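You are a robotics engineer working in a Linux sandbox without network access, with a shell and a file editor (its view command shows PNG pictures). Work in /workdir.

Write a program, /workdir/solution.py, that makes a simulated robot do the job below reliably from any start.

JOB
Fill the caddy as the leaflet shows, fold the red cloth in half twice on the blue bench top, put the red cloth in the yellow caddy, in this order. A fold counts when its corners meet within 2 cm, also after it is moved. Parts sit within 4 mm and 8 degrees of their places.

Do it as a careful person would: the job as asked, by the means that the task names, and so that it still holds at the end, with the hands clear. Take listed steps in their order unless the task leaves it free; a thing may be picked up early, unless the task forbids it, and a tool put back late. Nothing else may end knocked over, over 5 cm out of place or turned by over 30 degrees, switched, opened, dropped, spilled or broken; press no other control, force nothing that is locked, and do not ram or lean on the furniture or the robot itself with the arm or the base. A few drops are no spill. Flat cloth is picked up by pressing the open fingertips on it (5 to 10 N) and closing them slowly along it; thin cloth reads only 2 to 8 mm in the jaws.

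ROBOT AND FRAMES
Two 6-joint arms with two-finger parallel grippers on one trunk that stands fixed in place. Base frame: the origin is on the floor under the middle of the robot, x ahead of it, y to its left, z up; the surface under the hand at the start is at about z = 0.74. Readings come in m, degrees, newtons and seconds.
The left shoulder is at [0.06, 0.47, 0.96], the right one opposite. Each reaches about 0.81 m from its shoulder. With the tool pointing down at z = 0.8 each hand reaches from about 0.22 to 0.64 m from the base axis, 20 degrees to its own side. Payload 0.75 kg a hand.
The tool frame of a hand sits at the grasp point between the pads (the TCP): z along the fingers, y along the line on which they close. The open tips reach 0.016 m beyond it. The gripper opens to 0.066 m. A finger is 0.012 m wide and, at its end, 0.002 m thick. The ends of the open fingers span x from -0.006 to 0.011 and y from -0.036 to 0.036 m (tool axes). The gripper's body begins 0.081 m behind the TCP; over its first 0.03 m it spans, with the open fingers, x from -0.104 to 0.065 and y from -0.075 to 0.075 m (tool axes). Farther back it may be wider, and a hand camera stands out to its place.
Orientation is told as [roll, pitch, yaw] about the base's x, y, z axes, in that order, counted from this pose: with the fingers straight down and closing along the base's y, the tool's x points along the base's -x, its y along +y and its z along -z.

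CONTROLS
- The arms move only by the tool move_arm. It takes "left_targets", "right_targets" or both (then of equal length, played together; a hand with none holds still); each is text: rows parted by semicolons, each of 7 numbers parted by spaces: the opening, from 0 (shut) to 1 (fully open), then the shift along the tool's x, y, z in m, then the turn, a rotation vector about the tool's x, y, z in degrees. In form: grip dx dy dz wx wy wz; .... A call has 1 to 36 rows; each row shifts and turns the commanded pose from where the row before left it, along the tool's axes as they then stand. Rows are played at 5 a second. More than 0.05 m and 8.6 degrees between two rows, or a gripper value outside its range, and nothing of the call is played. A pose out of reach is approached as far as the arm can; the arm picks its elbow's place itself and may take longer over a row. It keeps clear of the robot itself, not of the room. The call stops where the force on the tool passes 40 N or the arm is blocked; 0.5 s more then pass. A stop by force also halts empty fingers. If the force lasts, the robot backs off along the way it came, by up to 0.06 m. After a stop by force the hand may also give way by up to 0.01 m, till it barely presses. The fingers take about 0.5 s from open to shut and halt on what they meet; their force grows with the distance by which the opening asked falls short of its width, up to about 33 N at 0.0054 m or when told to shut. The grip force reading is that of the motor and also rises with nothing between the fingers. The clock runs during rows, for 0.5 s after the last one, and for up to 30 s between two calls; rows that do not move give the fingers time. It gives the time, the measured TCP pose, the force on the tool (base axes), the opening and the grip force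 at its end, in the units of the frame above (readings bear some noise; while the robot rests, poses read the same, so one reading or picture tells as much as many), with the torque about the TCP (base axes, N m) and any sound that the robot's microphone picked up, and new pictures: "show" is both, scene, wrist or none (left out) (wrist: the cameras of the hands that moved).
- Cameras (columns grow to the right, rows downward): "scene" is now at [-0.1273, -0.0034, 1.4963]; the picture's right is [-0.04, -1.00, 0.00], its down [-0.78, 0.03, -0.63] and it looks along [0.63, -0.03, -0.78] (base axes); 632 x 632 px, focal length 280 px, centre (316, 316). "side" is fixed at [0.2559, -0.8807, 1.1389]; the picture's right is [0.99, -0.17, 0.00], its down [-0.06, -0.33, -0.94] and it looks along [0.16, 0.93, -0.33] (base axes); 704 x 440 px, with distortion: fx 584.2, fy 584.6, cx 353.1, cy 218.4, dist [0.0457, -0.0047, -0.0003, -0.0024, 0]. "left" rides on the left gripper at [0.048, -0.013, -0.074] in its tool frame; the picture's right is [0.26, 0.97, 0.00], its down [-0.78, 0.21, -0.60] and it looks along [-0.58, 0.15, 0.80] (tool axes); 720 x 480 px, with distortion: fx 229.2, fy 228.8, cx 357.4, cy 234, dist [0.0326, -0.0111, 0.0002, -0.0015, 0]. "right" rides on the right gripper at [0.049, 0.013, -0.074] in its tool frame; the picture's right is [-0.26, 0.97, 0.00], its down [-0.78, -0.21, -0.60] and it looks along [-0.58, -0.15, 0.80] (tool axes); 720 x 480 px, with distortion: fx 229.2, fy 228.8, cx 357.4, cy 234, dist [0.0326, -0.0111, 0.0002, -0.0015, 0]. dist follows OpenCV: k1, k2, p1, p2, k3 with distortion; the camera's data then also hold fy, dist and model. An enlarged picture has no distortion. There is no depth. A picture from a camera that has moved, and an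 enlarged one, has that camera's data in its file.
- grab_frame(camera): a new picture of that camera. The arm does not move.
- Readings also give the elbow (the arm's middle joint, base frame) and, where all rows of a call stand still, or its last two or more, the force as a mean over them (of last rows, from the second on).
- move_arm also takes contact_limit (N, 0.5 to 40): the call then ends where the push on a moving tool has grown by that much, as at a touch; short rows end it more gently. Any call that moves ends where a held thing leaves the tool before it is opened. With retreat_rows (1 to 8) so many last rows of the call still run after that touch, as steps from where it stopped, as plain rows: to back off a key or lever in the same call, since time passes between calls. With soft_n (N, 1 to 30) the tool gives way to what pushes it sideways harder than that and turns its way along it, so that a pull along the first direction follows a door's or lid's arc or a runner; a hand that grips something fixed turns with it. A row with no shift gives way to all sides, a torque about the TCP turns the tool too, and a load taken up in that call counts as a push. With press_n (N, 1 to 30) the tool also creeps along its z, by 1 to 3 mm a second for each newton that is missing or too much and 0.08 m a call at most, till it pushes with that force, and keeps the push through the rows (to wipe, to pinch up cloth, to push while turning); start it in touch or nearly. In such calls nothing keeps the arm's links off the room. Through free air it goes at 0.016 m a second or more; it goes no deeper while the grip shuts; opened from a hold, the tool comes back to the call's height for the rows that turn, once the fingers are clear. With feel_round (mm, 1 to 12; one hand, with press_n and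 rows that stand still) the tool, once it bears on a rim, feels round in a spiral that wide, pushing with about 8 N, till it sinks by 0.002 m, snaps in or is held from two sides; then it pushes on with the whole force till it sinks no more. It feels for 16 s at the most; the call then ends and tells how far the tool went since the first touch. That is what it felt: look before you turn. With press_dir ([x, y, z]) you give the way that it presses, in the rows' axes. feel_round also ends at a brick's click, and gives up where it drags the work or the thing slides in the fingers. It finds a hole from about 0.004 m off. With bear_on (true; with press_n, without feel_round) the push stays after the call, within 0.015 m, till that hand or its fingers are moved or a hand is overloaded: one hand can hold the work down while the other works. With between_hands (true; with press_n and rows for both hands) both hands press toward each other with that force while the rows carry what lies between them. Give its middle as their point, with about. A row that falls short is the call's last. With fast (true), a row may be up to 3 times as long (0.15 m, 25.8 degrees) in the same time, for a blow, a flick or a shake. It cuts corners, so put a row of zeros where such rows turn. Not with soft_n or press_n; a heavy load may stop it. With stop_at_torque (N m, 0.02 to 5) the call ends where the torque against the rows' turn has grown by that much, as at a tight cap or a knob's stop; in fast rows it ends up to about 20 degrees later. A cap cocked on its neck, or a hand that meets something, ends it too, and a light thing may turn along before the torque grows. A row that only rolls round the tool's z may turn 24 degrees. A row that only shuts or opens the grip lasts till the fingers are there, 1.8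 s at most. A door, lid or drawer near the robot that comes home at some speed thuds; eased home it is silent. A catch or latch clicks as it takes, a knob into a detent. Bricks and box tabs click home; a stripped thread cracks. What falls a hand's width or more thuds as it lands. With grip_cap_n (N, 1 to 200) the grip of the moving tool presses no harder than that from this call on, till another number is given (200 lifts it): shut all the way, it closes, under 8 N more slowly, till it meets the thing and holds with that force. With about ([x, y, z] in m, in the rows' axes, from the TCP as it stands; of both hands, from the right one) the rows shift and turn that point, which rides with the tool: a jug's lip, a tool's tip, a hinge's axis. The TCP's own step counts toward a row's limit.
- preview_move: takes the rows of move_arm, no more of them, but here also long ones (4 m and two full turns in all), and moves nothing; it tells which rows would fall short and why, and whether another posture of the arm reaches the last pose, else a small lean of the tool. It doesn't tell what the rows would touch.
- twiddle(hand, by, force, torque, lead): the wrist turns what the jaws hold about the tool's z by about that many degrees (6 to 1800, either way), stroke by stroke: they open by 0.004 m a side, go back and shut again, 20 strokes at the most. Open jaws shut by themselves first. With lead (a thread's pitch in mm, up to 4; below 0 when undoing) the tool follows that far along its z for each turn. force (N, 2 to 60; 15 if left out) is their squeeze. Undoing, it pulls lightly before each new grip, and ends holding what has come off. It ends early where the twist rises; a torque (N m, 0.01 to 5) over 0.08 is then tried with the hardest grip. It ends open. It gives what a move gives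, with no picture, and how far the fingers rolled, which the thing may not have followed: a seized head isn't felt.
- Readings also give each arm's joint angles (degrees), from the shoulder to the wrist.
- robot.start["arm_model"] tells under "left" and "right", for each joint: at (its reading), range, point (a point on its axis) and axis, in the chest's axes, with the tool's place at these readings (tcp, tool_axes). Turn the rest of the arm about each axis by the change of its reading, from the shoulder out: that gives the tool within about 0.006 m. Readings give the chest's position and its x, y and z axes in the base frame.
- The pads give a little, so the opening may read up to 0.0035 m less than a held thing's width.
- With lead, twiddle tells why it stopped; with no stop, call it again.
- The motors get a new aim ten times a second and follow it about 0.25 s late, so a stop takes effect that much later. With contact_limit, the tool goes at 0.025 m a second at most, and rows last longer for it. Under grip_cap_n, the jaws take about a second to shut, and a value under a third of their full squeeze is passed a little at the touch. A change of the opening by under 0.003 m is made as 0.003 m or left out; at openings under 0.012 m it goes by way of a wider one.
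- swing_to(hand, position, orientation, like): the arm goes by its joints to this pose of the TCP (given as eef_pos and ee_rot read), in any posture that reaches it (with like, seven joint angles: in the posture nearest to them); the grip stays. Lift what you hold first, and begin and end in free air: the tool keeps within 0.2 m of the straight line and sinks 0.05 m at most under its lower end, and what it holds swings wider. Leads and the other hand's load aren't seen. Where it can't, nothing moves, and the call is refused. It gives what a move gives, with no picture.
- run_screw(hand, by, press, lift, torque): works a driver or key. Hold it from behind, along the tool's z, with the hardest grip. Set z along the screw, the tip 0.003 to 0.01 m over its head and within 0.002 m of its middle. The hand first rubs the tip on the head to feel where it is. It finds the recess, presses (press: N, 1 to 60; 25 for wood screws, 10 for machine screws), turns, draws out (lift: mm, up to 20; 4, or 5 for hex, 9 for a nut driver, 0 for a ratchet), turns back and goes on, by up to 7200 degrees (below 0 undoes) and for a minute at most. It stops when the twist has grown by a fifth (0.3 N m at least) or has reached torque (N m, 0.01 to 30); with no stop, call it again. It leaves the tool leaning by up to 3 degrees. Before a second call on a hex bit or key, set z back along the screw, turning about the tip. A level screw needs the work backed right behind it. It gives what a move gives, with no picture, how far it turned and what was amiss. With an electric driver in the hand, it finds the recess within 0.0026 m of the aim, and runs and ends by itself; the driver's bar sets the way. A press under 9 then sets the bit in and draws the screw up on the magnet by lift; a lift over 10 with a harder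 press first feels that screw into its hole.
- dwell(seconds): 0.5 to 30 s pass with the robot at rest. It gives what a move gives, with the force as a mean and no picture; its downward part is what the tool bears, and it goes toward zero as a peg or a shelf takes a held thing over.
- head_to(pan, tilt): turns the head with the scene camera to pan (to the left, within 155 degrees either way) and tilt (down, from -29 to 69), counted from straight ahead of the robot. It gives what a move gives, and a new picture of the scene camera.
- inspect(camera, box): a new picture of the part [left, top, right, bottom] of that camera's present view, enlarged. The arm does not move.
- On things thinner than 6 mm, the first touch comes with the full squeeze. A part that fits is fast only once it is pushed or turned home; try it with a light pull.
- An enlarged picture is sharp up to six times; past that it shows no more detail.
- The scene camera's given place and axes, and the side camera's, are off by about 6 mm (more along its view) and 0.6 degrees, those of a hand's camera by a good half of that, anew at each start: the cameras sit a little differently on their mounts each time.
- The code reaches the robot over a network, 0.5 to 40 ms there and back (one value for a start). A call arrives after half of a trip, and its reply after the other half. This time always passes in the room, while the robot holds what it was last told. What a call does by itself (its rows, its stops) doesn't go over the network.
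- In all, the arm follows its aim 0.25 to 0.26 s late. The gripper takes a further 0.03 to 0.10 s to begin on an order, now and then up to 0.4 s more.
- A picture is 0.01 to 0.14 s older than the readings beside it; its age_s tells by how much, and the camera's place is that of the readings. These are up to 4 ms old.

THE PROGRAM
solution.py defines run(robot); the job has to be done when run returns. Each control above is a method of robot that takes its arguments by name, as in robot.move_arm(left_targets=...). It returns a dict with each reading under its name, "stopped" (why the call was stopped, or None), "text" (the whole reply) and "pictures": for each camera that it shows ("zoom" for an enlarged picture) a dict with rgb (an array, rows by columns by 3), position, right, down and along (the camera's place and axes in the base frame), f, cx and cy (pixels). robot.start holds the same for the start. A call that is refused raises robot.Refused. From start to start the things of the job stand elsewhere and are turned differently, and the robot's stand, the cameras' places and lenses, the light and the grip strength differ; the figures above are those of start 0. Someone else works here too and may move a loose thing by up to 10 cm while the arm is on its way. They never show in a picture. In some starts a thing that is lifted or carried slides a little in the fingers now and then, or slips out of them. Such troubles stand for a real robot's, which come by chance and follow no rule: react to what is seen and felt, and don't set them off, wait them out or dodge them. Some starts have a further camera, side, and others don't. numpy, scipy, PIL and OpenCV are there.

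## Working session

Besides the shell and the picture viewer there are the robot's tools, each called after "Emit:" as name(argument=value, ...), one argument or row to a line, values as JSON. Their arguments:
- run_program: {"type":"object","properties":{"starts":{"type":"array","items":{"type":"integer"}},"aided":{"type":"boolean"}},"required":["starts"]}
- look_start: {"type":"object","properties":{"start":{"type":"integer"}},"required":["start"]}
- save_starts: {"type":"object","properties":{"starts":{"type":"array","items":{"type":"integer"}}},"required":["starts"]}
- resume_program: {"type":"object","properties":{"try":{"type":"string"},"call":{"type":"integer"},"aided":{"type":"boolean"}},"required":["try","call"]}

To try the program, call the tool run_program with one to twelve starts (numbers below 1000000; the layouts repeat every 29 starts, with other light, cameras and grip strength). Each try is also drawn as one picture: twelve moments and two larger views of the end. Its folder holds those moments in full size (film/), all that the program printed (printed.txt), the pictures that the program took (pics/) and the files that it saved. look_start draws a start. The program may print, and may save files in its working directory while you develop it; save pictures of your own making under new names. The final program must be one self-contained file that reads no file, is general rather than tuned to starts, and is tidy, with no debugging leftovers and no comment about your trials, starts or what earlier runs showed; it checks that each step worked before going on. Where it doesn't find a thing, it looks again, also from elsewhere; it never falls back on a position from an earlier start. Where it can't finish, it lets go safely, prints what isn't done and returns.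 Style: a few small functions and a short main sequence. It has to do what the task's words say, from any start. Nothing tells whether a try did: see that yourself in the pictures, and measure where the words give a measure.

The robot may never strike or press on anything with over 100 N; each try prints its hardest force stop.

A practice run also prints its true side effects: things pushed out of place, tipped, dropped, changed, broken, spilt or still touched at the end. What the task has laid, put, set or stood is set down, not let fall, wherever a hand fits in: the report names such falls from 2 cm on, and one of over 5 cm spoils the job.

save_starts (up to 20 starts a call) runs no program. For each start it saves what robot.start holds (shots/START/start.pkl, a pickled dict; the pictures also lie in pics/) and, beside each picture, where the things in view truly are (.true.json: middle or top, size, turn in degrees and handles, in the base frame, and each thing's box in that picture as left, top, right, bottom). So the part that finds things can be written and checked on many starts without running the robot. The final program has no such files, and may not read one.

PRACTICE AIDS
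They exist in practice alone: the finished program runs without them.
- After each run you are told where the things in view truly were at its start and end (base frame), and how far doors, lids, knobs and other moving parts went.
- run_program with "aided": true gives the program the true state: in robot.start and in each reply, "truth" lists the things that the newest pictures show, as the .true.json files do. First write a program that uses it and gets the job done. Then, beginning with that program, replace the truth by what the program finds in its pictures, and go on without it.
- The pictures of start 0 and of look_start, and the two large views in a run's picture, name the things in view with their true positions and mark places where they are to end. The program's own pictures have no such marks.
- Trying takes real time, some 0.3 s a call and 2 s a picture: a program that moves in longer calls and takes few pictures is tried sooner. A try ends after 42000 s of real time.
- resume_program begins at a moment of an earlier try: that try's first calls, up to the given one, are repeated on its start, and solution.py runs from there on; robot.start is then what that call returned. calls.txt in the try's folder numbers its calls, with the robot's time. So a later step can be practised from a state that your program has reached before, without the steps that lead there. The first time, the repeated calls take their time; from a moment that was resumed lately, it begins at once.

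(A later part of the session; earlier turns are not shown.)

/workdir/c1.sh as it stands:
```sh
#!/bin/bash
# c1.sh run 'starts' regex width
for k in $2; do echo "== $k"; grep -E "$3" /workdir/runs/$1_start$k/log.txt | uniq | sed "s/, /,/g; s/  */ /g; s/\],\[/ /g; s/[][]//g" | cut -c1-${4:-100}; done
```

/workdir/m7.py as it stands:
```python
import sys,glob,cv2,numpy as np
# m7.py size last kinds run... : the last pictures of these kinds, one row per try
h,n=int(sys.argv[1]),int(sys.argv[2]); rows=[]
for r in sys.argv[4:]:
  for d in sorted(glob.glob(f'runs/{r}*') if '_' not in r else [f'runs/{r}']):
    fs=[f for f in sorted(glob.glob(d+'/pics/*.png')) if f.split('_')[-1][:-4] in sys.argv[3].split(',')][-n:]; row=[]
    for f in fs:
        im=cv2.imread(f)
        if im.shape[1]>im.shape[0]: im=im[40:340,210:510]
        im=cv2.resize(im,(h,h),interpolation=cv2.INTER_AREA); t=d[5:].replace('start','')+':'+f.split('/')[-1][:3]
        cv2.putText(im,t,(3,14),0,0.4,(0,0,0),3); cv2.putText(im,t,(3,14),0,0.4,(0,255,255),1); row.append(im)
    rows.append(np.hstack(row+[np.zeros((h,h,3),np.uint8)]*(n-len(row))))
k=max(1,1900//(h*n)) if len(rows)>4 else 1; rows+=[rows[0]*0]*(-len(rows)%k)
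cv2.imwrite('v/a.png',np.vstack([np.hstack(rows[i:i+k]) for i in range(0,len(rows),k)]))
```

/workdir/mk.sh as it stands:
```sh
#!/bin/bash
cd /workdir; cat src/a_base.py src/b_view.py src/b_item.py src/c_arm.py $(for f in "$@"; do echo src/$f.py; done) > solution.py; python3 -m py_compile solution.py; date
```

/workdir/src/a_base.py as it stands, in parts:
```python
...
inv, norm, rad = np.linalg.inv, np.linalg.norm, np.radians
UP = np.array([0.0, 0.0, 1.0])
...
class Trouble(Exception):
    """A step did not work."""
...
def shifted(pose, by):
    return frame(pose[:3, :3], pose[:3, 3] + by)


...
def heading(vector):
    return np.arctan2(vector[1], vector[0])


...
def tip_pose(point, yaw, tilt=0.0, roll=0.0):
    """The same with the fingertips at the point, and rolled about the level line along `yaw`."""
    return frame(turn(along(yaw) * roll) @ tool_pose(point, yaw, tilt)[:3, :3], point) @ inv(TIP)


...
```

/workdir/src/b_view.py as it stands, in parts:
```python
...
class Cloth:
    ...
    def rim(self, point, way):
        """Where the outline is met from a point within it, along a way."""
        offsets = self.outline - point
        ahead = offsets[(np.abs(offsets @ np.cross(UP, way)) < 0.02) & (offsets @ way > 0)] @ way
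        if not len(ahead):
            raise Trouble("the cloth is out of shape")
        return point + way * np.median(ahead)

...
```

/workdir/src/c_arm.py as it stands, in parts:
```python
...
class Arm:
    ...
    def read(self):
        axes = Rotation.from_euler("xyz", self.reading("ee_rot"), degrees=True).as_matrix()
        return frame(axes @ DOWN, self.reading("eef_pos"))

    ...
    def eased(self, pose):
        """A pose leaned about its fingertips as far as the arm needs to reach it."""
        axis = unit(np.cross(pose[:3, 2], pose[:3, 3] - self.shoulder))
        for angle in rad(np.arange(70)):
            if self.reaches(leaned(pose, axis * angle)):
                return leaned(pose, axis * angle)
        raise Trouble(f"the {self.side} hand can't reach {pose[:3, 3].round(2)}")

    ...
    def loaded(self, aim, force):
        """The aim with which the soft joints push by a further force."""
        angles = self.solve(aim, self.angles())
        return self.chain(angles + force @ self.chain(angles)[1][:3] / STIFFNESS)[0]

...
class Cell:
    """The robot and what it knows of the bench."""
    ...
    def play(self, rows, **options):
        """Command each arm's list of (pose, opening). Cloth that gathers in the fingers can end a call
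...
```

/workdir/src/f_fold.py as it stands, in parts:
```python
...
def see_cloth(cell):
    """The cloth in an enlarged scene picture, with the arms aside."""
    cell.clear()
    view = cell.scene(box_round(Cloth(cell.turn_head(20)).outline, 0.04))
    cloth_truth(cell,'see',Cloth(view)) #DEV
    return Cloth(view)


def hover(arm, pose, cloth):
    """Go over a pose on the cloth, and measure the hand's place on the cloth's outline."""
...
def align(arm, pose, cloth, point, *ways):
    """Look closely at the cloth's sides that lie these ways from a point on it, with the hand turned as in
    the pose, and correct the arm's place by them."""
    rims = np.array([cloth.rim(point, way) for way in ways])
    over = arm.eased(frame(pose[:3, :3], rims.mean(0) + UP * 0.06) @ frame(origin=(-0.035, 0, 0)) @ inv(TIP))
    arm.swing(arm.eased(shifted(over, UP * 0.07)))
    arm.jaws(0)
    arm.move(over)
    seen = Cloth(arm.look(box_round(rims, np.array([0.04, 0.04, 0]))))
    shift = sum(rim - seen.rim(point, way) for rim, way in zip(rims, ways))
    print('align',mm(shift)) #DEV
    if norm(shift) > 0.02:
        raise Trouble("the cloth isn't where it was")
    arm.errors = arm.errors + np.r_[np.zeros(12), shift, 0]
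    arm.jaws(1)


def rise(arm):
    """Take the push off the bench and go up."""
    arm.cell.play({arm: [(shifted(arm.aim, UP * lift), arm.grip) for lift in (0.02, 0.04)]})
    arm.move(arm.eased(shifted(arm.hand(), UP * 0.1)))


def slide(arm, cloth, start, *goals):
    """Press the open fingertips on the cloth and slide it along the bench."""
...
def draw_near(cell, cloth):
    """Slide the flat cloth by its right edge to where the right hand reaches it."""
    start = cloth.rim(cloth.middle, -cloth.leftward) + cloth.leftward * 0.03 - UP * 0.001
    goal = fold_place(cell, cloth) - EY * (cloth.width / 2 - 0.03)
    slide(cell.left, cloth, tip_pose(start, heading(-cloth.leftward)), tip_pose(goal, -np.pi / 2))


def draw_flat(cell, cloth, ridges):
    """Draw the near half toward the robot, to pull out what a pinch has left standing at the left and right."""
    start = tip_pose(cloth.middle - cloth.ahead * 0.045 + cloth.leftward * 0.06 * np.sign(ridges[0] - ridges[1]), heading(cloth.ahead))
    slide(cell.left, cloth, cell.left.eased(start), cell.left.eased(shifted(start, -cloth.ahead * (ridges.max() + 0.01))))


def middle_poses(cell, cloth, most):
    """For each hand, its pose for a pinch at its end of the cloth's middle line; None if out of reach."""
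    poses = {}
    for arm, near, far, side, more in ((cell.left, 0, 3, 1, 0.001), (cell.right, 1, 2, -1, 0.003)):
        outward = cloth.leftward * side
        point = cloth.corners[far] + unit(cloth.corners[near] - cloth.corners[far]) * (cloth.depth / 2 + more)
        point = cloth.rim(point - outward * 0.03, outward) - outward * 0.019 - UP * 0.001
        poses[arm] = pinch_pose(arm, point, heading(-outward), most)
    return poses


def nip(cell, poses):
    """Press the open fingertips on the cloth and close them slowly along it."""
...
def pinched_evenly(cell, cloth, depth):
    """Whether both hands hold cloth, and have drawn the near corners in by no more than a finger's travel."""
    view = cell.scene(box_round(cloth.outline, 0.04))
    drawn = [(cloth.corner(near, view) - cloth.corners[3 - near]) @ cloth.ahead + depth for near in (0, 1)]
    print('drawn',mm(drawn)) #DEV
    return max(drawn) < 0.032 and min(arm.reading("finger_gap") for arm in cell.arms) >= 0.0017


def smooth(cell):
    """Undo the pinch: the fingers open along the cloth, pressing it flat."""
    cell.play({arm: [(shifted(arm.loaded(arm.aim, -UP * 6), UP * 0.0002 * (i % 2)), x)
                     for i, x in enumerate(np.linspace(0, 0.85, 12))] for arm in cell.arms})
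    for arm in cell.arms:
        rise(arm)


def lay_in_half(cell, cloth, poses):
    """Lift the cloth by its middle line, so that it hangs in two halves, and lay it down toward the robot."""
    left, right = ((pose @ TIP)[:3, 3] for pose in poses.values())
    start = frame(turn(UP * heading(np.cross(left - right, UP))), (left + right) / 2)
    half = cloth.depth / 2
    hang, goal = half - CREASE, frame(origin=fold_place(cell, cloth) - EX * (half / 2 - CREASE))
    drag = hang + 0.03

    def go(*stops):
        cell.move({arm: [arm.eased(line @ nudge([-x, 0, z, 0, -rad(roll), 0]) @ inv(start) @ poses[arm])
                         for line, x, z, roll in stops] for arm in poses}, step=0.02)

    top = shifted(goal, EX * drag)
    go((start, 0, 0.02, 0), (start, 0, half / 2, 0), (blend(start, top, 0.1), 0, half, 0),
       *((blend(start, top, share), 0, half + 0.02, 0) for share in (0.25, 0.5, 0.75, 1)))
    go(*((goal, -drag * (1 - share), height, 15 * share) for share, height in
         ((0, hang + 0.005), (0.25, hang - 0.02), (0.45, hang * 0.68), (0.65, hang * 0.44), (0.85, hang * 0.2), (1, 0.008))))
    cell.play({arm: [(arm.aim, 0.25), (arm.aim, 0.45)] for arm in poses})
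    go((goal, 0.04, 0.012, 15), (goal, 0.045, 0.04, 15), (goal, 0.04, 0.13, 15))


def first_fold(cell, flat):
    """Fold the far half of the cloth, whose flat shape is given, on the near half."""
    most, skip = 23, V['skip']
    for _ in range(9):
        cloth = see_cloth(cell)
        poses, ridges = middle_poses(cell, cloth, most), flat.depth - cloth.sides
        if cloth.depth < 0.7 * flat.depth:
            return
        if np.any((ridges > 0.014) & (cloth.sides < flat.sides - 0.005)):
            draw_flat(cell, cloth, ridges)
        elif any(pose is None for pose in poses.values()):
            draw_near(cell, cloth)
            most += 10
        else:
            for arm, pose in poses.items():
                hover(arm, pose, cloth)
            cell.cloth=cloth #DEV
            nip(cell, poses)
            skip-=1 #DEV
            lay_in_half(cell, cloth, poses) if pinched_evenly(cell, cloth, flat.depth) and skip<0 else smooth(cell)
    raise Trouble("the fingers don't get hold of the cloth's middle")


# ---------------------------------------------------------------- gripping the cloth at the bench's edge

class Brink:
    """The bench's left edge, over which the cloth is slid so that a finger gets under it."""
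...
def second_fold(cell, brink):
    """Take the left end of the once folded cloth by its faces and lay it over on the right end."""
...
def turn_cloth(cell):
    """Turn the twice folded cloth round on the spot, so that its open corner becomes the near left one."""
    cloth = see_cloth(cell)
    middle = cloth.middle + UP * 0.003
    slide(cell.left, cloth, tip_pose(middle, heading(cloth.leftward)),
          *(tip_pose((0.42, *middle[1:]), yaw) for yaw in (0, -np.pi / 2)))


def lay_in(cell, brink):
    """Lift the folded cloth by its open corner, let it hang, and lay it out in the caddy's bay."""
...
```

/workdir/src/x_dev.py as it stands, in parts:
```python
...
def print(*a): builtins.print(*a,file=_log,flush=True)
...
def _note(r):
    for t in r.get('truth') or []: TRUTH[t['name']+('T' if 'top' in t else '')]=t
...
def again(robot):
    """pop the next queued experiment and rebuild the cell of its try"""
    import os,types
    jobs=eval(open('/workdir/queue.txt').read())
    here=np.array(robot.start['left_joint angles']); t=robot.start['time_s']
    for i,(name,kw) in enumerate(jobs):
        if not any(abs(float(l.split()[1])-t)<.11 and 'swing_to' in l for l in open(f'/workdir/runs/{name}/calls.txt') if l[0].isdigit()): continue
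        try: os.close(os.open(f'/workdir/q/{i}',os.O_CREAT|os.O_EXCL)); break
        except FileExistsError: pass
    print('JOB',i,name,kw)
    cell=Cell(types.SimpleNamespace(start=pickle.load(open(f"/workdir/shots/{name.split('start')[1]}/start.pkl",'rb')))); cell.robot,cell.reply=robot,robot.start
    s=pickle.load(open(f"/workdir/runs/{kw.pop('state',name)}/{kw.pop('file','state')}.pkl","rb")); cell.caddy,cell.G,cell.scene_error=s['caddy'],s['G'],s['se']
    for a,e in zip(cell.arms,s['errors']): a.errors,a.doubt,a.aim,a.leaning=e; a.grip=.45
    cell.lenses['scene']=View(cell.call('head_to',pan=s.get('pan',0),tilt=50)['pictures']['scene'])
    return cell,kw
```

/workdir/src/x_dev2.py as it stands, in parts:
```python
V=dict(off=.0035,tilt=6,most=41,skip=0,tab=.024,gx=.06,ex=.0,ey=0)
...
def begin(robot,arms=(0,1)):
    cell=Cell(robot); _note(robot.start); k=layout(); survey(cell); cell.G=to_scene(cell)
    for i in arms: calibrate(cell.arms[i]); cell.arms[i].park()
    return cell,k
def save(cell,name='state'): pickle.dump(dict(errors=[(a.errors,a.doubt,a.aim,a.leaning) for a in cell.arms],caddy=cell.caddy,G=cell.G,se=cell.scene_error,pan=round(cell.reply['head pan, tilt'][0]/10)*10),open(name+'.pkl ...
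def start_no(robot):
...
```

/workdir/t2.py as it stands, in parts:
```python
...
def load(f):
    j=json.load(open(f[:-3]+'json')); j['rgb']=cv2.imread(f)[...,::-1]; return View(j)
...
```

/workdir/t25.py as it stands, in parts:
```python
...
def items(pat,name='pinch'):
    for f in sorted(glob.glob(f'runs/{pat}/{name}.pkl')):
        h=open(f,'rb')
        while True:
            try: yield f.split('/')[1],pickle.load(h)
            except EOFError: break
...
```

Emit:
run_program(
  starts=[35,41,43,44,45,48,51,57],
  aided=true,
)

```text
start 35: the program ran to its end; ended at 123 s after 104 calls; force stops 0; side effects: none; picture: runs/086_start35/film.png
truly, at the start (base frame, m): red capped bottle middle [0.347, -0.332, 0.782], turned 48.0 degrees; green capped bottle middle [0.399, -0.254, 0.782], turned -22.0 degrees; blue capped bottle middle [0.354, -0.482, 0.782], turned -89.0 degrees; purple capped bottle middle [0.318, -0.593, 0.782], turned -29.0 degrees; small spirit bottle middle [0.311, -0.209, 0.785], turned -120.0 degrees; thermometer case middle [0.661, -0.174, 0.807], turned -106.0 degrees; black labelling marker middle [0.674, -0.128, 0.807], turned -106.0 degrees; red cloth middle [0.455, 0.02, 0.741], its own corners [[0.285, 0.205, 0.741], [0.318, -0.176, 0.742], [0.616, -0.159, 0.741], [0.583, 0.221, 0.741]], 100% lying open; blue bench top top [0.61, -0.095, 0.74], turned -90.0 degrees; yellow caddy top [0.574, -0.518, 0.745], turned 119.0 degrees; yellow caddy middle [0.56, -0.494, 0.757], turned 119.0 degrees; pen stand middle [0.667, -0.151, 0.755], turned -106.0 degrees
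truly, at the end (base frame, m): red capped bottle middle [0.347, -0.332, 0.782], turned 48.0 degrees; green capped bottle middle [0.399, -0.254, 0.782], turned -22.0 degrees; blue capped bottle middle [0.354, -0.482, 0.782], turned -89.0 degrees; purple capped bottle middle [0.318, -0.593, 0.782], turned -29.0 degrees; small spirit bottle middle [0.311, -0.209, 0.785], turned -120.0 degrees; thermometer case middle [0.661, -0.174, 0.807], turned -106.0 degrees; black labelling marker middle [0.674, -0.128, 0.807], turned -106.0 degrees; red cloth middle [0.371, 0.364, 0.742], its own corners [[0.428, 0.562, 0.724], [0.445, 0.185, 0.741], [0.447, 0.173, 0.742], [0.436, 0.553, 0.737]], 53% lying open; blue bench top top [0.61, -0.095, 0.74], turned -90.0 degrees; yellow caddy top [0.574, -0.518, 0.745], turned 119.0 degrees; sample bottle middle [0.91, 0.46, 0.807], turned -75.0 degrees; sample bottle middle [0.898, 0.38, 0.807], turned -80.0 degrees

start 41: the program ran to its end; ended at 134 s after 118 calls; force stops 0; side effects: none; picture: runs/086_start41/film.png
truly, at the start (base frame, m): red capped bottle middle [0.269, -0.446, 0.782], turned -63.0 degrees; green capped bottle middle [0.274, -0.356, 0.782], turned -107.0 degrees; blue capped bottle middle [0.263, -0.554, 0.782], turned -49.0 degrees; purple capped bottle middle [0.42, -0.227, 0.782], turned 9.0 degrees; small spirit bottle middle [0.35, -0.222, 0.785], turned 122.0 degrees; thermometer case middle [0.643, -0.229, 0.807], turned -94.0 degrees; black labelling marker middle [0.646, -0.182, 0.807], turned -94.0 degrees; red cloth middle [0.415, 0.072, 0.741], its own corners [[0.259, 0.269, 0.741], [0.263, -0.113, 0.742], [0.562, -0.119, 0.741], [0.558, 0.263, 0.741]],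 100% lying open; blue bench top top [0.56, -0.095, 0.74], turned -90.0 degrees; yellow caddy top [0.467, -0.477, 0.745], turned 75.0 degrees; yellow caddy middle [0.474, -0.45, 0.757], turned 75.0 degrees; leaflet middle [0.682, 0.088, 0.873], turned -89.0 degrees; pen stand middle [0.645, -0.205, 0.755], turned -94.0 degrees
truly, at the end (base frame, m): red capped bottle middle [0.269, -0.446, 0.782], turned -63.0 degrees; green capped bottle middle [0.274, -0.356, 0.782], turned -107.0 degrees; blue capped bottle middle [0.263, -0.554, 0.782], turned -49.0 degrees; purple capped bottle middle [0.42, -0.227, 0.782], turned 9.0 degrees; small spirit bottle middle [0.35, -0.222, 0.785], turned 122.0 degrees; thermometer case middle [0.643, -0.229, 0.807], turned -94.0 degrees; black labelling marker middle [0.646, -0.182, 0.807], turned -94.0 degrees; red cloth middle [0.366, 0.364, 0.742], its own corners [[0.431, 0.561, 0.727], [0.432, 0.182, 0.741], [0.433, 0.17, 0.742], [0.438, 0.55, 0.739]], 52% lying open; blue bench top top [0.56, -0.095, 0.74], turned -90.0 degrees; yellow caddy top [0.467, -0.477, 0.745], turned 75.0 degrees; sample bottle middle [0.86, 0.46, 0.807], turned -75.0 degrees; sample bottle middle [0.848, 0.38, 0.807], turned -80.0 degrees; yellow caddy middle [0.474, -0.45, 0.757], turned 75.0 degrees

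start 43: the program ran to its end; ended at 158 s after 136 calls; force stops 0; side effects: tap cloth on the floor; picture: runs/086_start43/film.png
truly, at the start (base frame, m): red capped bottle middle [0.285, -0.339, 0.782], turned -99.0 degrees; green capped bottle middle [0.22, -0.378, 0.782], turned 176.0 degrees; blue capped bottle middle [0.285, -0.238, 0.782], turned -159.0 degrees; purple capped bottle middle [0.408, -0.484, 0.782], turned 85.0 degrees; small spirit bottle middle [0.252, -0.16, 0.785], turned 67.0 degrees; thermometer case middle [0.606, -0.09, 0.807], turned -92.0 degrees; black labelling marker middle [0.608, -0.042, 0.807], turned -92.0 degrees; red cloth middle [0.387, 0.146, 0.741], its own corners [[0.242, 0.352, 0.741], [0.225, -0.031, 0.742], [0.523, -0.053, 0.741], [0.54, 0.328, 0.741]], 100% lying open; blue bench top top [0.56, 0.005, 0.74], turned -90.0 degrees; yellow caddy top [0.455, -0.272, 0.745], turned -90.0 degrees; yellow caddy middle [0.455, -0.3, 0.757], turned -90.0 degrees; pen stand middle [0.607, -0.066, 0.755], turned -92.0 degrees
truly, at the end (base frame, m): red capped bottle middle [0.285, -0.339, 0.782], turned -99.0 degrees; green capped bottle middle [0.22, -0.378, 0.782], turned 176.0 degrees; blue capped bottle middle [0.285, -0.238, 0.782], turned -159.0 degrees; purple capped bottle middle [0.408, -0.484, 0.782], turned 85.0 degrees; small spirit bottle middle [0.252, -0.16, 0.785], turned 67.0 degrees; thermometer case middle [0.606, -0.09, 0.807], turned -92.0 degrees; black labelling marker middle [0.608, -0.042, 0.807], turned -92.0 degrees; red cloth middle [0.189, 0.125, 0.045], its own corners [[0.193, 0.355, 0.001], [0.219, 0.072, 0.047], [0.238, -0.085, 0.046], [0.069, 0.161,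 0.047]], 35% lying open; blue bench top top [0.56, 0.005, 0.74], turned -90.0 degrees; yellow caddy top [0.455, -0.272, 0.745], turned -90.0 degrees

start 44: the program ran to its end; ended at 156 s after 133 calls; force stops 0; side effects: none; picture: runs/086_start44/film.png
truly, at the start (base frame, m): red capped bottle middle [0.269, -0.39, 0.782], turned 78.0 degrees; green capped bottle middle [0.504, -0.156, 0.782], turned 27.0 degrees; blue capped bottle middle [0.258, -0.124, 0.782], turned -127.0 degrees; purple capped bottle middle [0.266, -0.27, 0.782], turned -100.0 degrees; small spirit bottle middle [0.333, -0.142, 0.785], turned -177.0 degrees; thermometer case middle [0.601, -0.099, 0.807], turned -97.0 degrees; black labelling marker middle [0.606, -0.051, 0.807], turned -97.0 degrees; red cloth middle [0.405, 0.165, 0.741], its own corners [[0.226, 0.342, 0.741], [0.277, -0.037, 0.742], [0.574, -0.007, 0.741], [0.524, 0.372, 0.741]], 100% lying open; blue bench top top [0.56, 0.005, 0.74], turned -90.0 degrees; yellow caddy top [0.47, -0.416, 0.745], turned 52.0 degrees; yellow caddy middle [0.487, -0.394, 0.757], turned 52.0 degrees; pen stand middle [0.603, -0.075, 0.755], turned -97.0 degrees
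truly, at the end (base frame, m): red capped bottle middle [0.269, -0.39, 0.782], turned 78.0 degrees; green capped bottle middle [0.504, -0.156, 0.782], turned 27.0 degrees; blue capped bottle middle [0.258, -0.124, 0.782], turned -127.0 degrees; purple capped bottle middle [0.266, -0.27, 0.782], turned -100.0 degrees; small spirit bottle middle [0.333, -0.142, 0.785], turned -177.0 degrees; thermometer case middle [0.601, -0.099, 0.807], turned -97.0 degrees; black labelling marker middle [0.606, -0.051, 0.807], turned -97.0 degrees; red cloth middle [0.373, 0.463, 0.743], its own corners [[0.436, 0.659, 0.728], [0.437, 0.281, 0.741], [0.441, 0.271, 0.742], [0.441, 0.652, 0.739]], 53% lying open; blue bench top top [0.56, 0.005, 0.74], turned -90.0 degrees; yellow caddy top [0.47, -0.416, 0.745], turned 52.0 degrees; sample bottle middle [0.86, 0.56, 0.807], turned -75.0 degrees; sample bottle middle [0.848, 0.48, 0.807], turned -80.0 degrees

start 45: the program ran to its end; ended at 154 s after 127 calls; force stops 0; side effects: none; picture: runs/086_start45/film.png
truly, at the start (base frame, m): red capped bottle middle [0.245, -0.377, 0.782], turned -179.0 degrees; green capped bottle middle [0.29, -0.186, 0.782], turned -55.0 degrees; blue capped bottle middle [0.268, -0.467, 0.782], turned 67.0 degrees; purple capped bottle middle [0.285, -0.256, 0.782], turned -70.0 degrees; small spirit bottle middle [0.296, -0.33, 0.785], turned 51.0 degrees; thermometer case middle [0.594, -0.124, 0.807], turned -88.0 degrees; black labelling marker middle [0.593, -0.076, 0.807], turned -88.0 degrees; red cloth middle [0.383, 0.118, 0.741], its own corners [[0.239, 0.324, 0.741], [0.221, -0.058, 0.742], [0.518, -0.081, 0.741], [0.537, 0.3, 0.741]], 100% lying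 open; blue bench top top [0.56, 0.005, 0.74], turned -90.0 degrees; yellow caddy top [0.521, -0.32, 0.745], turned -121.0 degrees; yellow caddy middle [0.507, -0.344, 0.757], turned -121.0 degrees; pen stand middle [0.593, -0.1, 0.755], turned -88.0 degrees
truly, at the end (base frame, m): red capped bottle middle [0.245, -0.377, 0.782], turned -179.0 degrees; green capped bottle middle [0.29, -0.186, 0.782], turned -55.0 degrees; blue capped bottle middle [0.268, -0.467, 0.782], turned 67.0 degrees; purple capped bottle middle [0.285, -0.256, 0.782], turned -70.0 degrees; small spirit bottle middle [0.296, -0.33, 0.785], turned 51.0 degrees; thermometer case middle [0.594, -0.124, 0.807], turned -88.0 degrees; black labelling marker middle [0.593, -0.076, 0.807], turned -88.0 degrees; red cloth middle [0.364, 0.463, 0.742], its own corners [[0.424, 0.66, 0.728], [0.434, 0.281, 0.741], [0.436, 0.271, 0.742], [0.431, 0.651, 0.74]], 54% lying open; blue bench top top [0.56, 0.005, 0.74], turned -90.0 degrees; yellow caddy top [0.521, -0.32, 0.745], turned -121.0 degrees; sample bottle middle [0.86, 0.56, 0.807], turned -75.0 degrees; sample bottle middle [0.848, 0.48, 0.807], turned -80.0 degrees

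start 48: the program ran to its end; ended at 128 s after 104 calls; force stops 0; side effects: none; picture: runs/086_start48/film.png
truly, at the start (base frame, m): red capped bottle middle [0.289, -0.35, 0.782], turned 91.0 degrees; green capped bottle middle [0.371, -0.133, 0.782], turned 115.0 degrees; blue capped bottle middle [0.24, -0.276, 0.782], turned -91.0 degrees; purple capped bottle middle [0.265, -0.432, 0.782], turned -9.0 degrees; small spirit bottle middle [0.232, -0.227, 0.785], turned -100.0 degrees; thermometer case middle [0.604, -0.099, 0.807], turned -100.0 degrees; black labelling marker middle [0.612, -0.052, 0.807], turned -100.0 degrees; red cloth middle [0.418, 0.088, 0.741], its own corners [[0.254, 0.279, 0.741], [0.274, -0.103, 0.742], [0.573, -0.097, 0.741], [0.553, 0.285, 0.741]], 100% lying open; blue bench top top [0.56, 0.005, 0.74], turned -90.0 degrees; yellow caddy top [0.509, -0.32, 0.745], turned -172.0 degrees; yellow caddy middle [0.481, -0.324, 0.757], turned -172.0 degrees; pen stand middle [0.608, -0.076, 0.755], turned -100.0 degrees; leaflet middle [0.769, 0.062, 0.873], turned -94.0 degrees
truly, at the end (base frame, m): red capped bottle middle [0.289, -0.35, 0.782], turned 91.0 degrees; green capped bottle middle [0.371, -0.14, 0.782], turned 115.0 degrees; blue capped bottle middle [0.24, -0.276, 0.782], turned -91.0 degrees; purple capped bottle middle [0.265, -0.432, 0.782], turned -9.0 degrees; small spirit bottle middle [0.232, -0.227, 0.785], turned -100.0 degrees; thermometer case middle [0.604, -0.099, 0.807], turned -100.0 degrees; black labelling marker middle [0.612, -0.052, 0.807], turned -100.0 degrees; red cloth middle [0.386, 0.462, 0.742], its own corners [[0.447, 0.659, 0.728], [0.454, 0.28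, 0.741], [0.456, 0.269, 0.742], [0.455, 0.649, 0.74]], 54% lying open; blue bench top top [0.56, 0.005, 0.74], turned -90.0 degrees; yellow caddy top [0.509, -0.32, 0.745], turned -172.0 degrees; sample bottle middle [0.86, 0.56, 0.807], turned -75.0 degrees; sample bottle middle [0.848, 0.48, 0.807], turned -80.0 degrees

start 51: the program ran to its end; ended at 120 s after 99 calls; force stops 0; side effects: none; picture: runs/086_start51/film.png
truly, at the start (base frame, m): red capped bottle middle [0.297, -0.306, 0.782], turned -107.0 degrees; green capped bottle middle [0.274, -0.135, 0.782], turned -90.0 degrees; blue capped bottle middle [0.319, -0.209, 0.782], turned -173.0 degrees; purple capped bottle middle [0.34, -0.522, 0.782], turned 178.0 degrees; small spirit bottle middle [0.29, -0.4, 0.785], turned 161.0 degrees; thermometer case middle [0.663, -0.127, 0.807], turned -81.0 degrees; black labelling marker middle [0.655, -0.08, 0.807], turned -81.0 degrees; red cloth middle [0.388, 0.114, 0.741], its own corners [[0.209, 0.29, 0.741], [0.261, -0.089, 0.742], [0.558, -0.057, 0.741], [0.506, 0.321, 0.741]], 100% lying open; blue bench top top [0.56, 0.005, 0.74], turned -90.0 degrees; yellow caddy top [0.554, -0.321, 0.745], turned 172.0 degrees; yellow caddy middle [0.526, -0.317, 0.757], turned 172.0 degrees; pen stand middle [0.659, -0.104, 0.755], turned -81.0 degrees; leaflet middle [0.727, 0.201, 0.873], turned -99.0 degrees
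truly, at the end (base frame, m): red capped bottle middle [0.297, -0.306, 0.782], turned -107.0 degrees; green capped bottle middle [0.274, -0.135, 0.782], turned -90.0 degrees; blue capped bottle middle [0.319, -0.209, 0.782], turned -173.0 degrees; purple capped bottle middle [0.34, -0.522, 0.782], turned 178.0 degrees; small spirit bottle middle [0.29, -0.4, 0.785], turned 161.0 degrees; thermometer case middle [0.663, -0.127, 0.807], turned -81.0 degrees; black labelling marker middle [0.655, -0.08, 0.807], turned -81.0 degrees; red cloth middle [0.368, 0.464, 0.742], its own corners [[0.417, 0.659, 0.727], [0.439, 0.284, 0.741], [0.444, 0.274, 0.742], [0.434, 0.655, 0.737]], 55% lying open; blue bench top top [0.56, 0.005, 0.74], turned -90.0 degrees; yellow caddy top [0.554, -0.321, 0.745], turned 172.0 degrees; sample bottle middle [0.86, 0.56, 0.807], turned -75.0 degrees; sample bottle middle [0.848, 0.48, 0.807], turned -80.0 degrees

start 57: the program ran to its end; ended at 157 s after 135 calls; force stops 0; side effects: none; picture: runs/086_start57/film.png
truly, at the start (base frame, m): red capped bottle middle [0.336, -0.406, 0.782], turned -97.0 degrees; green capped bottle middle [0.446, -0.541, 0.782], turned -136.0 degrees; blue capped bottle middle [0.352, -0.308, 0.782], turned -153.0 degrees; purple capped bottle middle [0.453, -0.121, 0.782], turned -34.0 degrees; small spirit bottle middle [0.337, -0.247, 0.785], turned 89.0 degrees; thermometer case middle [0.589, -0.17, 0.807], turned -99.0 degrees; black labelling marker middle [0.596, -0.122, 0.807], turned -99.0 degrees; red cloth middle [0.419, 0.154, 0.741], its own corners [[0.247, 0.337, 0.741], [0.284, -0.044, 0.742], [0.582, -0.024, 0.741], [0.545, 0.356, 0.741]], 100%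 lying open; blue bench top top [0.56, 0.005, 0.74], turned -90.0 degrees; yellow caddy top [0.593, -0.339, 0.745], turned -178.0 degrees; pen stand middle [0.593, -0.146, 0.755], turned -99.0 degrees; yellow caddy middle [0.565, -0.34, 0.757], turned -178.0 degrees; leaflet middle [0.758, 0.078, 0.873], turned -88.0 degrees
truly, at the end (base frame, m): red capped bottle middle [0.336, -0.406, 0.782], turned -97.0 degrees; green capped bottle middle [0.446, -0.541, 0.782], turned -136.0 degrees; blue capped bottle middle [0.352, -0.308, 0.782], turned -153.0 degrees; purple capped bottle middle [0.453, -0.121, 0.782], turned -34.0 degrees; small spirit bottle middle [0.337, -0.247, 0.785], turned 89.0 degrees; thermometer case middle [0.589, -0.17, 0.807], turned -99.0 degrees; black labelling marker middle [0.596, -0.122, 0.807], turned -99.0 degrees; red cloth middle [0.374, 0.465, 0.742], its own corners [[0.439, 0.659, 0.727], [0.437, 0.281, 0.741], [0.441, 0.271, 0.742], [0.444, 0.653, 0.739]], 53% lying open; blue bench top top [0.56, 0.005, 0.74], turned -90.0 degrees; yellow caddy top [0.593, -0.339, 0.745], turned -178.0 degrees; sample bottle middle [0.86, 0.56, 0.807], turned -75.0 degrees; sample bottle middle [0.848, 0.48, 0.807], turned -80.0 degrees
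```

```bash
cd /workdir && ./c1.sh 086 "35 41 43 44 45 48 51 57" '^(Q|drawn|align|STOP|TEXT|<run|[A-Za-z]*Error)' 70 | sed 's/stopped in //; s/: the held thing left.*//' | tr '\n' ';' | sed 's/==/\n==/g'; echo; ./c1.sh 086 43 '^(C see|felt|sight|slid)' 100 | tail -22; python3 - <<'E'
import cv2,glob,numpy as np
fs=sorted(glob.glob('runs/086_start43/pics/*_zoom.png')); fs=[f for f in fs if int(f[-12:-9])>60]; print([f[-12:-9] for f in fs])
a=[cv2.resize(cv2.imread(f),(300,300),interpolation=cv2.INTER_AREA) for f in fs][:6]; a+=[a[0]*0]*(6-len(a))
b=[cv2.resize(cv2.imread(sorted(glob.glob(f'runs/086_start{k}/pics/*_zoom.png'))[-1]),(450,300),interpolation=cv2.INTER_AREA) for k in (35,41,44,45)]
cv2.imwrite('v/a.png',np.vstack([np.hstack(a),np.hstack(b)]))
E
```

```text
== 35;Q | t6 4 19,23 =8 g24 | t6 -7 22,22 =-7 g24;drawn 18,16;align 4,0,0;align 45,1,0;<run_path>.Trouble: the cloth isn't where it was;
== 41;Q | t6 9 22,20 =7 g26 | t6 1 20,23 =4 g26;drawn 24,18;align -2,-1,0;align 44,-1,0;<run_path>.Trouble: the cloth isn't where it was;
== 43;STOP 53.2 row 8 (right hand);Q | t6 7 12,-11 =-15 g0 | t6 -12 21,30 =-3 g20;drawn 16,17;TEXT 113.2 left hand out of reach,approached as far as the arm can: ro;TEXT 128.3 left hand out of reach,approached as far as the arm can: ro;<run_path>.Trouble: the cloth is out of shape;
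== 44;STOP 59.8 row 5 (right hand);Q | t6 -6 19,21 =-4 g24 | t6 -10 13,32 =9 g20;drawn 16,11;align -8,-5,0;align 38,-1,0;<run_path>.Trouble: the cloth isn't where it was;
== 45;Q | t6 10 17,26 =19 g24 | t6 3 20,20 =4 g24;drawn 15,16;align -10,1,0;align 45,0,0;<run_path>.Trouble: the cloth isn't where it was;
== 48;Q | t6 -4 23,23 =-4 g25 | t6 -3 16,23 =3 g25;drawn 21,15;align -5,-3,0;align 39,0,0;<run_path>.Trouble: the cloth isn't where it was;
== 51;STOP 47.3 row 8 (left hand);Q | t6 6 26,15 =-6 g22 | t6 -16 16,24 =-7 g20;drawn 27,8;align 0,-2,0;align 45,1,0;<run_path>.Trouble: the cloth isn't where it was;
== 57;Q | t6 -4 23,24 =-3 g25 | t6 -14 18,23 =-9 g25;drawn 22,15;align -4,1,0;align 44,-1,0;<run_path>.Trouble: the cloth isn't where it was;
C see 74.9 261,338,1 rel -29,-381,1 243,-420,0 292,-41,0 S 485 pairs 295 275 0.758 1.0 
sight left 91 144  4.2 1.5 -2. -0.9 0.4 -0.1
felt -0. -1. 1,2,0 0.4,-2.6,15.2
slid l t 84.2 0.312 0.077 0.758  4.4 -0.2 0.3 -0.5 -0.4 -0.3 F 8.3,-9.4,7.7 gap 0.066 0.4
C see 89.8 238,344,1 rel -44,-380,0 241,-423,0 290,-50,0 S 486 pairs 294 288 0.749 1.0 
sight left 73 143  1.3 2.1 -0.4 -0.5 0.3 0.1
felt -0. -1. 2,-2,0 -3.1,4.1,8.4
slid l t 98.6 0.277 0.077 0.758  4.9 0.3 0.2 -0.7 -0.6 -0.2 F 7.8,-8.5,12.0 gap 0.066 0.0
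C see 104.3 203,359,1 rel -4,-372,-76 206,-442,0 285,-74,0 S 487 pairs 295 234 0.748 0.93 
sight left 57 134  1.4 2. -0.7 -0.2 0.1 0.1
felt -0. -1. 0,1,-1 1.7,-4.7,15.5
slid l t 113.2 0.246 0.071 0.759 71.8 -1. 0.6 -1. -1.1 -0.6 F 9.0,-8.6,12.6 gap 0.066 0.2
C see 119.0 194,362,-41 rel 5,-365,-92 155,-448,42 248,-81,42 S 476 pairs 264 218 0.747 0.75 
sight left 53 129 -0. 1.4 -0.1 -0.3 0.1 0. 
felt -0. -1. -2,-1,0 1.0,-3.4,12.9
slid l t 128.3 0.241 0.062 0.758 153.2 -0.4 0.3 -0.6 -0.4 0.2 F 8.6,-10.5,6.5 gap 0.066 0.1
C see 134.1 198,348,-739 rel 27,-283,46 46,-440,45 -124,-194,46 S 445 pairs 235 158 0.101 0.35 
C see 135.2 198,348,-739 rel 27,-283,46 46,-440,45 -124,-194,46 S 445 pairs 235 158 0.101 0.35 
felt -0. -1. 0,1,-2 -2.6,-1.5,13.9
felt -1. -0. -3,4,-4 5.1,26.9,-5.0
felt -1. -0. -3,0,-5 5.7,27.0,-5.4
C see 157.6 198,348,-739 rel 27,-283,46 46,-440,45 -124,-194,46 S 445 pairs 235 158 0.101 0.35 
['061', '062', '073', '088', '102', '116', '131', '133', '135', '156']
```

View /workdir/v/a.png

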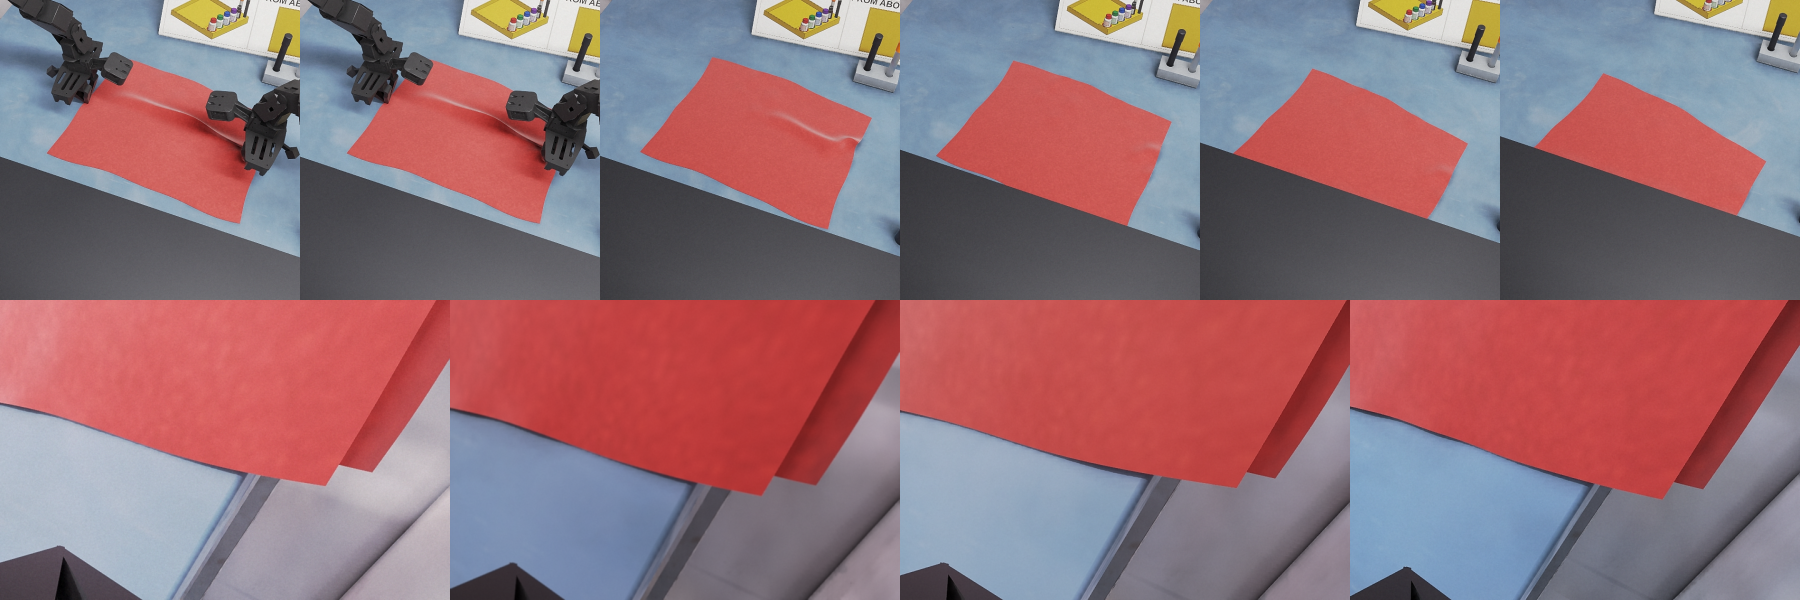

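```bash
cd /workdir && python3 - <<'E'
p='src/f_fold.py'; s=open(p).read()
s=s.replace("shift = sum(rim - seen.rim(point, way) for rim, way in zip(rims, ways))","shift = sum(rim - seen.rim(rim - way * 0.022, way) for rim, way in zip(rims, ways))")
a=s.index('def draw_flat('); b=s.index('def middle_poses(')
s=s[:a]+s[b:]
a=s.index('def smooth('); b=s.index('def lay_in_half(')
s=s[:a]+'''def smooth(cell, depth):
    """Undo the pinch: the fingers open along the cloth, and a ridge that is left is drawn out by the far half."""
    cell.play({arm: [(shifted(arm.loaded(arm.aim, -UP * 6), UP * 0.0002 * (i % 2)), x)
                     for i, x in enumerate(np.linspace(0, 0.85, 12))] for arm in cell.arms})
    for arm in cell.arms:
        rise(arm)
    cloth = see_cloth(cell)
    ridge = depth - cloth.sides.min()
    if ridge > 0.012:
        point = cloth.middle + cloth.ahead * 0.075 + cloth.leftward * 0.06 * np.sign(cloth.sides[1] - cloth.sides[0])
        arm, start = min(cell.arms, key=lambda arm: norm(point - arm.shoulder)), tip_pose(point, heading(cloth.ahead))
        goal = arm.eased(shifted(start, cloth.ahead * (ridge + 0.012)))
        slide(arm, cloth, shifted(goal, (start - shifted(start, cloth.ahead * (ridge + 0.012)))[:3, 3]), goal)


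'''.replace('''        goal = arm.eased(shifted(start, cloth.ahead * (ridge + 0.012)))
        slide(arm, cloth, shifted(goal, (start - shifted(start, cloth.ahead * (ridge + 0.012)))[:3, 3]), goal)
''','''        goal = arm.eased(tip_pose(point + way, heading(way)))
        slide(arm, cloth, shifted(goal, -way), goal)
''').replace("arm, start = min(cell.arms, key=lambda arm: norm(point - arm.shoulder)), tip_pose(point, heading(cloth.ahead))","arm, way = min(cell.arms, key=lambda arm: norm(point - arm.shoulder)), cloth.ahead * (ridge + 0.012)")+s[b:]
a=s.index('def first_fold('); b=s.index('# ---------------------------------------------------------------- gripping')
s=s[:a]+'''def first_fold(cell, depth):
    """Fold the far half of the cloth, which is that deep, on the near half."""
    most, skip = 23, V['skip']
    for _ in range(8):
        cloth = see_cloth(cell)
        poses = middle_poses(cell, cloth, most)
        if any(pose is None for pose in poses.values()):
            draw_near(cell, cloth)
            most += 10
            continue
        for arm, pose in poses.items():
            hover(arm, pose, cloth)
        cell.cloth=cloth; skip-=1 #DEV
        nip(cell, poses)
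        if pinched_evenly(cell, cloth, depth) and skip<0:
            return lay_in_half(cell, cloth, poses)
        smooth(cell, depth)
    raise Trouble("the fingers don't get hold of the cloth's middle")


'''+s[b:]
open(p,'w').write(s)
p='src/x_dev2.py'; s=open(p).read()
s=s.replace("def save(cell,name='state'): pickle.dump(dict(","def save(cell,name='state'): print('SAVE',name,cell.reply['time_s']); pickle.dump(dict(start=getattr(cell,'first',cell.robot.start),more=getattr(cell,'more',{}),")
open(p,'w').write(s)
p='src/x_dev.py'; s=open(p).read()
a=s.index("    cell=Cell(types.SimpleNamespace(start=pickle"); b=s.index("    for a,e in zip(cell.arms,s['errors'])")
s=s[:a]+'''    s=pickle.load(open(f"/workdir/runs/{kw.pop('state',name)}/{kw.pop('file','state')}.pkl","rb"))
    first=s.get('start') or pickle.load(open(f"/workdir/shots/{name.split('start')[1]}/start.pkl",'rb'))
    cell=Cell(types.SimpleNamespace(start=first)); cell.robot,cell.reply,cell.first,cell.more=robot,robot.start,first,s.get('more',{}); _note(first)
    cell.caddy,cell.G,cell.scene_error=s['caddy'],s['G'],s['se']
'''+s[b:]
open(p,'w').write(s)
E
cat > src/g3.py <<'E'
def rest(cell,stage=1):
    V['bench']=1; cell.home_errors=cell.left.errors
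    if stage<2: second_fold(cell,Brink(cell,.39,0,-rad(38),.034)); see_cloth(cell); save(cell,'state2')
    turn_cloth(cell); lay_in(cell,Brink(cell,.375,rad(45),-rad(45),.037))
@guarded
def run(robot):
    if robot.start['time_s']>1:
        cell,kw=again(robot)
        for a in cell.arms: a.grip=1
        return rest(cell,**kw)
    cell,k=begin(robot)
    first_fold(cell,see_cloth(cell).depth); see_cloth(cell); save(cell); rest(cell)
E
./mk.sh d_fill e_haul f_fold x_dev x_dev2 g3; rm -f q/*; echo "[('085_start6',{}),('085_start12',{}),('085_start19',{})]" > queue.txt
```

```text
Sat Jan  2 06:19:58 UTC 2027
```

Emit:
resume_program(
  try="085_start6",
  call=66,
  aided=true,
)

```text
start 6: the program ran to its end; ended at 259 s after 143 calls; force stops 0; side effects: none; picture: runs/087_start6/film.png
truly, at the start (base frame, m): red capped bottle middle [0.347, -0.332, 0.782], turned 48.0 degrees; green capped bottle middle [0.399, -0.254, 0.782], turned -22.0 degrees; blue capped bottle middle [0.354, -0.482, 0.782], turned -89.0 degrees; purple capped bottle middle [0.318, -0.593, 0.782], turned -29.0 degrees; small spirit bottle middle [0.311, -0.209, 0.785], turned -120.0 degrees; thermometer case middle [0.661, -0.174, 0.807], turned -106.0 degrees; black labelling marker middle [0.674, -0.128, 0.807], turned -106.0 degrees; red cloth middle [0.455, 0.02, 0.741], its own corners [[0.285, 0.205, 0.741], [0.318, -0.176, 0.742], [0.616, -0.159, 0.741], [0.583, 0.221, 0.741]], 100% lying open; blue bench top top [0.61, -0.095, 0.74], turned -90.0 degrees; yellow caddy top [0.574, -0.518, 0.745], turned 119.0 degrees; yellow caddy middle [0.56, -0.494, 0.757], turned 119.0 degrees; pen stand middle [0.667, -0.151, 0.755], turned -106.0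 degrees
truly, at the end (base frame, m): red capped bottle middle [0.347, -0.332, 0.782], turned 48.0 degrees; green capped bottle middle [0.399, -0.254, 0.782], turned -22.0 degrees; blue capped bottle middle [0.354, -0.482, 0.782], turned -89.0 degrees; purple capped bottle middle [0.318, -0.593, 0.782], turned -29.0 degrees; small spirit bottle middle [0.311, -0.209, 0.785], turned -120.0 degrees; thermometer case middle [0.661, -0.174, 0.807], turned -106.0 degrees; black labelling marker middle [0.674, -0.128, 0.807], turned -106.0 degrees; red cloth middle [0.446, 0.115, 0.746], its own corners [[0.384, 0.198, 0.758], [0.37, 0.193, 0.741], [0.374, 0.205, 0.741], [0.378, 0.196, 0.745]], 27% lying open; blue bench top top [0.61, -0.095, 0.74], turned -90.0 degrees; yellow caddy top [0.574, -0.518, 0.745], turned 119.0 degrees
```

```bash
cd /workdir; ./c1.sh 087 6 '^(F |C (see|hang|over|laid|in)|brink|edge|align|under|shut|switch|drift|laid|  tool|STOP|TEXT|<run|[A-Za-z]*Error)' 125; python3 m7.py 310 6 zoom 087
```

```text
== 6
C see 86.4 486,393,1 rel 3,-381,0 2,-393,1 6,-14,1 S 393 pairs 15 12 0.759 0.53 
brink 0.5336
C see 109.0 486,393,1 rel 3,-381,0 2,-393,1 6,-14,1 S 393 pairs 15 12 0.759 0.53 
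edge  48.1 -176.3 -0.8 0.388
F edge -12,1,1 -5,-13,2 -4,-380,1 -4,-392,2 d -5,380 S 393 0.0657
C see 124.1 439,567,-15 rel 13,-377,16 12,-389,17 6,-9,12 S 389 pairs 16 12 0.759 0.53 
edge 0.7 2.1 0.8 0.388
F edge -12,-3,-15 -6,-12,-3 -4,-380,1 -5,-392,2 d -4,378 S 389 0.0657
align -4,-3,0
align 0,0,0
under l t 140.7 0.393 0.529 0.746 -1. 0.2 -0.8 0.1 0.4 -0.  F 7.7,4.8,-7.2 gap 0.0655 0.0
shut l t 143.8 0.398 0.549 0.764  4.4 0.1 4.9 -0. -0.5 -0.  F -1.3,-1.2,-2.4 gap 0.0025 27.9
F shut -12,-8,21 -5,-14,19 -4,-376,1 -5,-387,2 d -4,370 S 380 0.0025
 tool -44,12,-21 -52,-265,222 -51,-274,228 -51,9,-16 0.0025 27.9
switch -1.3 -0.7 -1.1 0.1 0.2 0.2
drift -2,4,0 0.388
F mid -14,-343,76 -16,-351,53 -4,-376,1 -5,-387,2 d -11,34 S 87 0.0022
laid l t 151.7 0.398 0.197 0.768  1.1 -0.1 1.4 0.1 -0.1 0.3 F -11.7,15.0,4.4 gap 0.0022 28.3
F laid -17,-382,25 -10,-379,16 -4,-376,1 -5,-388,2 d -9,1 S 28 0.0022
F fold2 -21,-384,7 -13,-379,5 -7,-373,1 -7,-385,2 d -10,-3 S 19 0.0265
C see 159.5 435,186,7 rel 14,11,-6 14,-1,-5 8,5,-2 S 19 pairs 10 12 0.782 0.27 
C see 160.7 435,186,7 rel 14,11,-6 14,-1,-5 8,5,-2 S 19 pairs 10 12 0.782 0.27 
C see 179.5 358,378,6 rel -16,-15,-5 -18,-4,-4 -9,-8,-1 S 22 pairs 12 11 0.779 0.27 
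brink 0.5335
C see 203.4 358,378,6 rel -16,-15,-5 -18,-4,-4 -9,-8,-1 S 22 pairs 12 11 0.779 0.27 
edge  -4.7 -193.6 8.8 0.188
F edge 18,-1,6 8,-8,5 0,-14,1 0,-3,2 d 13,4 S 22 0.0659
C see 223.6 343,571,0 rel -16,-16,-10 -16,-6,-12 -9,-7,0 S 25 pairs 11 10 0.779 0.26 
edge -18.6 3. 4.  0.188
F edge 16,-3,0 7,-10,0 0,-19,-10 0,-9,-12 d 12,7 S 25 0.0659
align 0,0,0
under l t 233.5 0.369 0.545 0.748 -0.1 -0.1 -0.7 -0.3 0.4 -0.3 F -2.5,-3.8,-7.4 gap 0.0657 0.0
shut l t 236.9 0.355 0.557 0.762  0. -0.2 2.7 -0.4 -0.4 0.2 F 5.3,5.4,-7.3 gap 0.0043 28.1
F shut 21,-9,34 13,-14,32 7,-23,26 10,-13,32 d 8,7 S 21 0.0043
 tool -5,-1,-33 15,5,-27 6,4,-35 5,2,-33 0.0043 28.1
C hang 241.1 448,447,258 rel -16,-12,-9 -12,-4,-1 -8,-5,-2 S 22 pairs 10 12 0.998 0.13 
 tool -1,-2,-33 19,5,-27 10,4,-35 8,1,-33 0.0041 27.6
C over 248.1 495,69,242 rel -16,-11,-8 -12,-3,0 -9,-4,-2 S 21 pairs 10 12 0.982 0.13 ('inF',113,-150 210,-106 145,-78 21,-196
laid l t 252.7 0.406 0.19 0.771  2.8 -1.9 3.7 -0.4 -0.8 -0.  F 2.5,-1.1,5.0 gap 0.0042 28.0
C laid 252.7 406,189,46 rel -17,-11,-8 -13,-3,0 -9,-4,-2 S 22 pairs 10 12 0.786 0.25 ('inF',24,-29 146,-173 135,12 20,-28 2,-
C in 259.2 383,203,18 rel -14,-5,-17 -10,7,-17 -6,-2,-13 S 23 pairs 14 13 0.776 0.27 ('inF',2,-11 147,-174 137,12 0,-4 2,-187
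```

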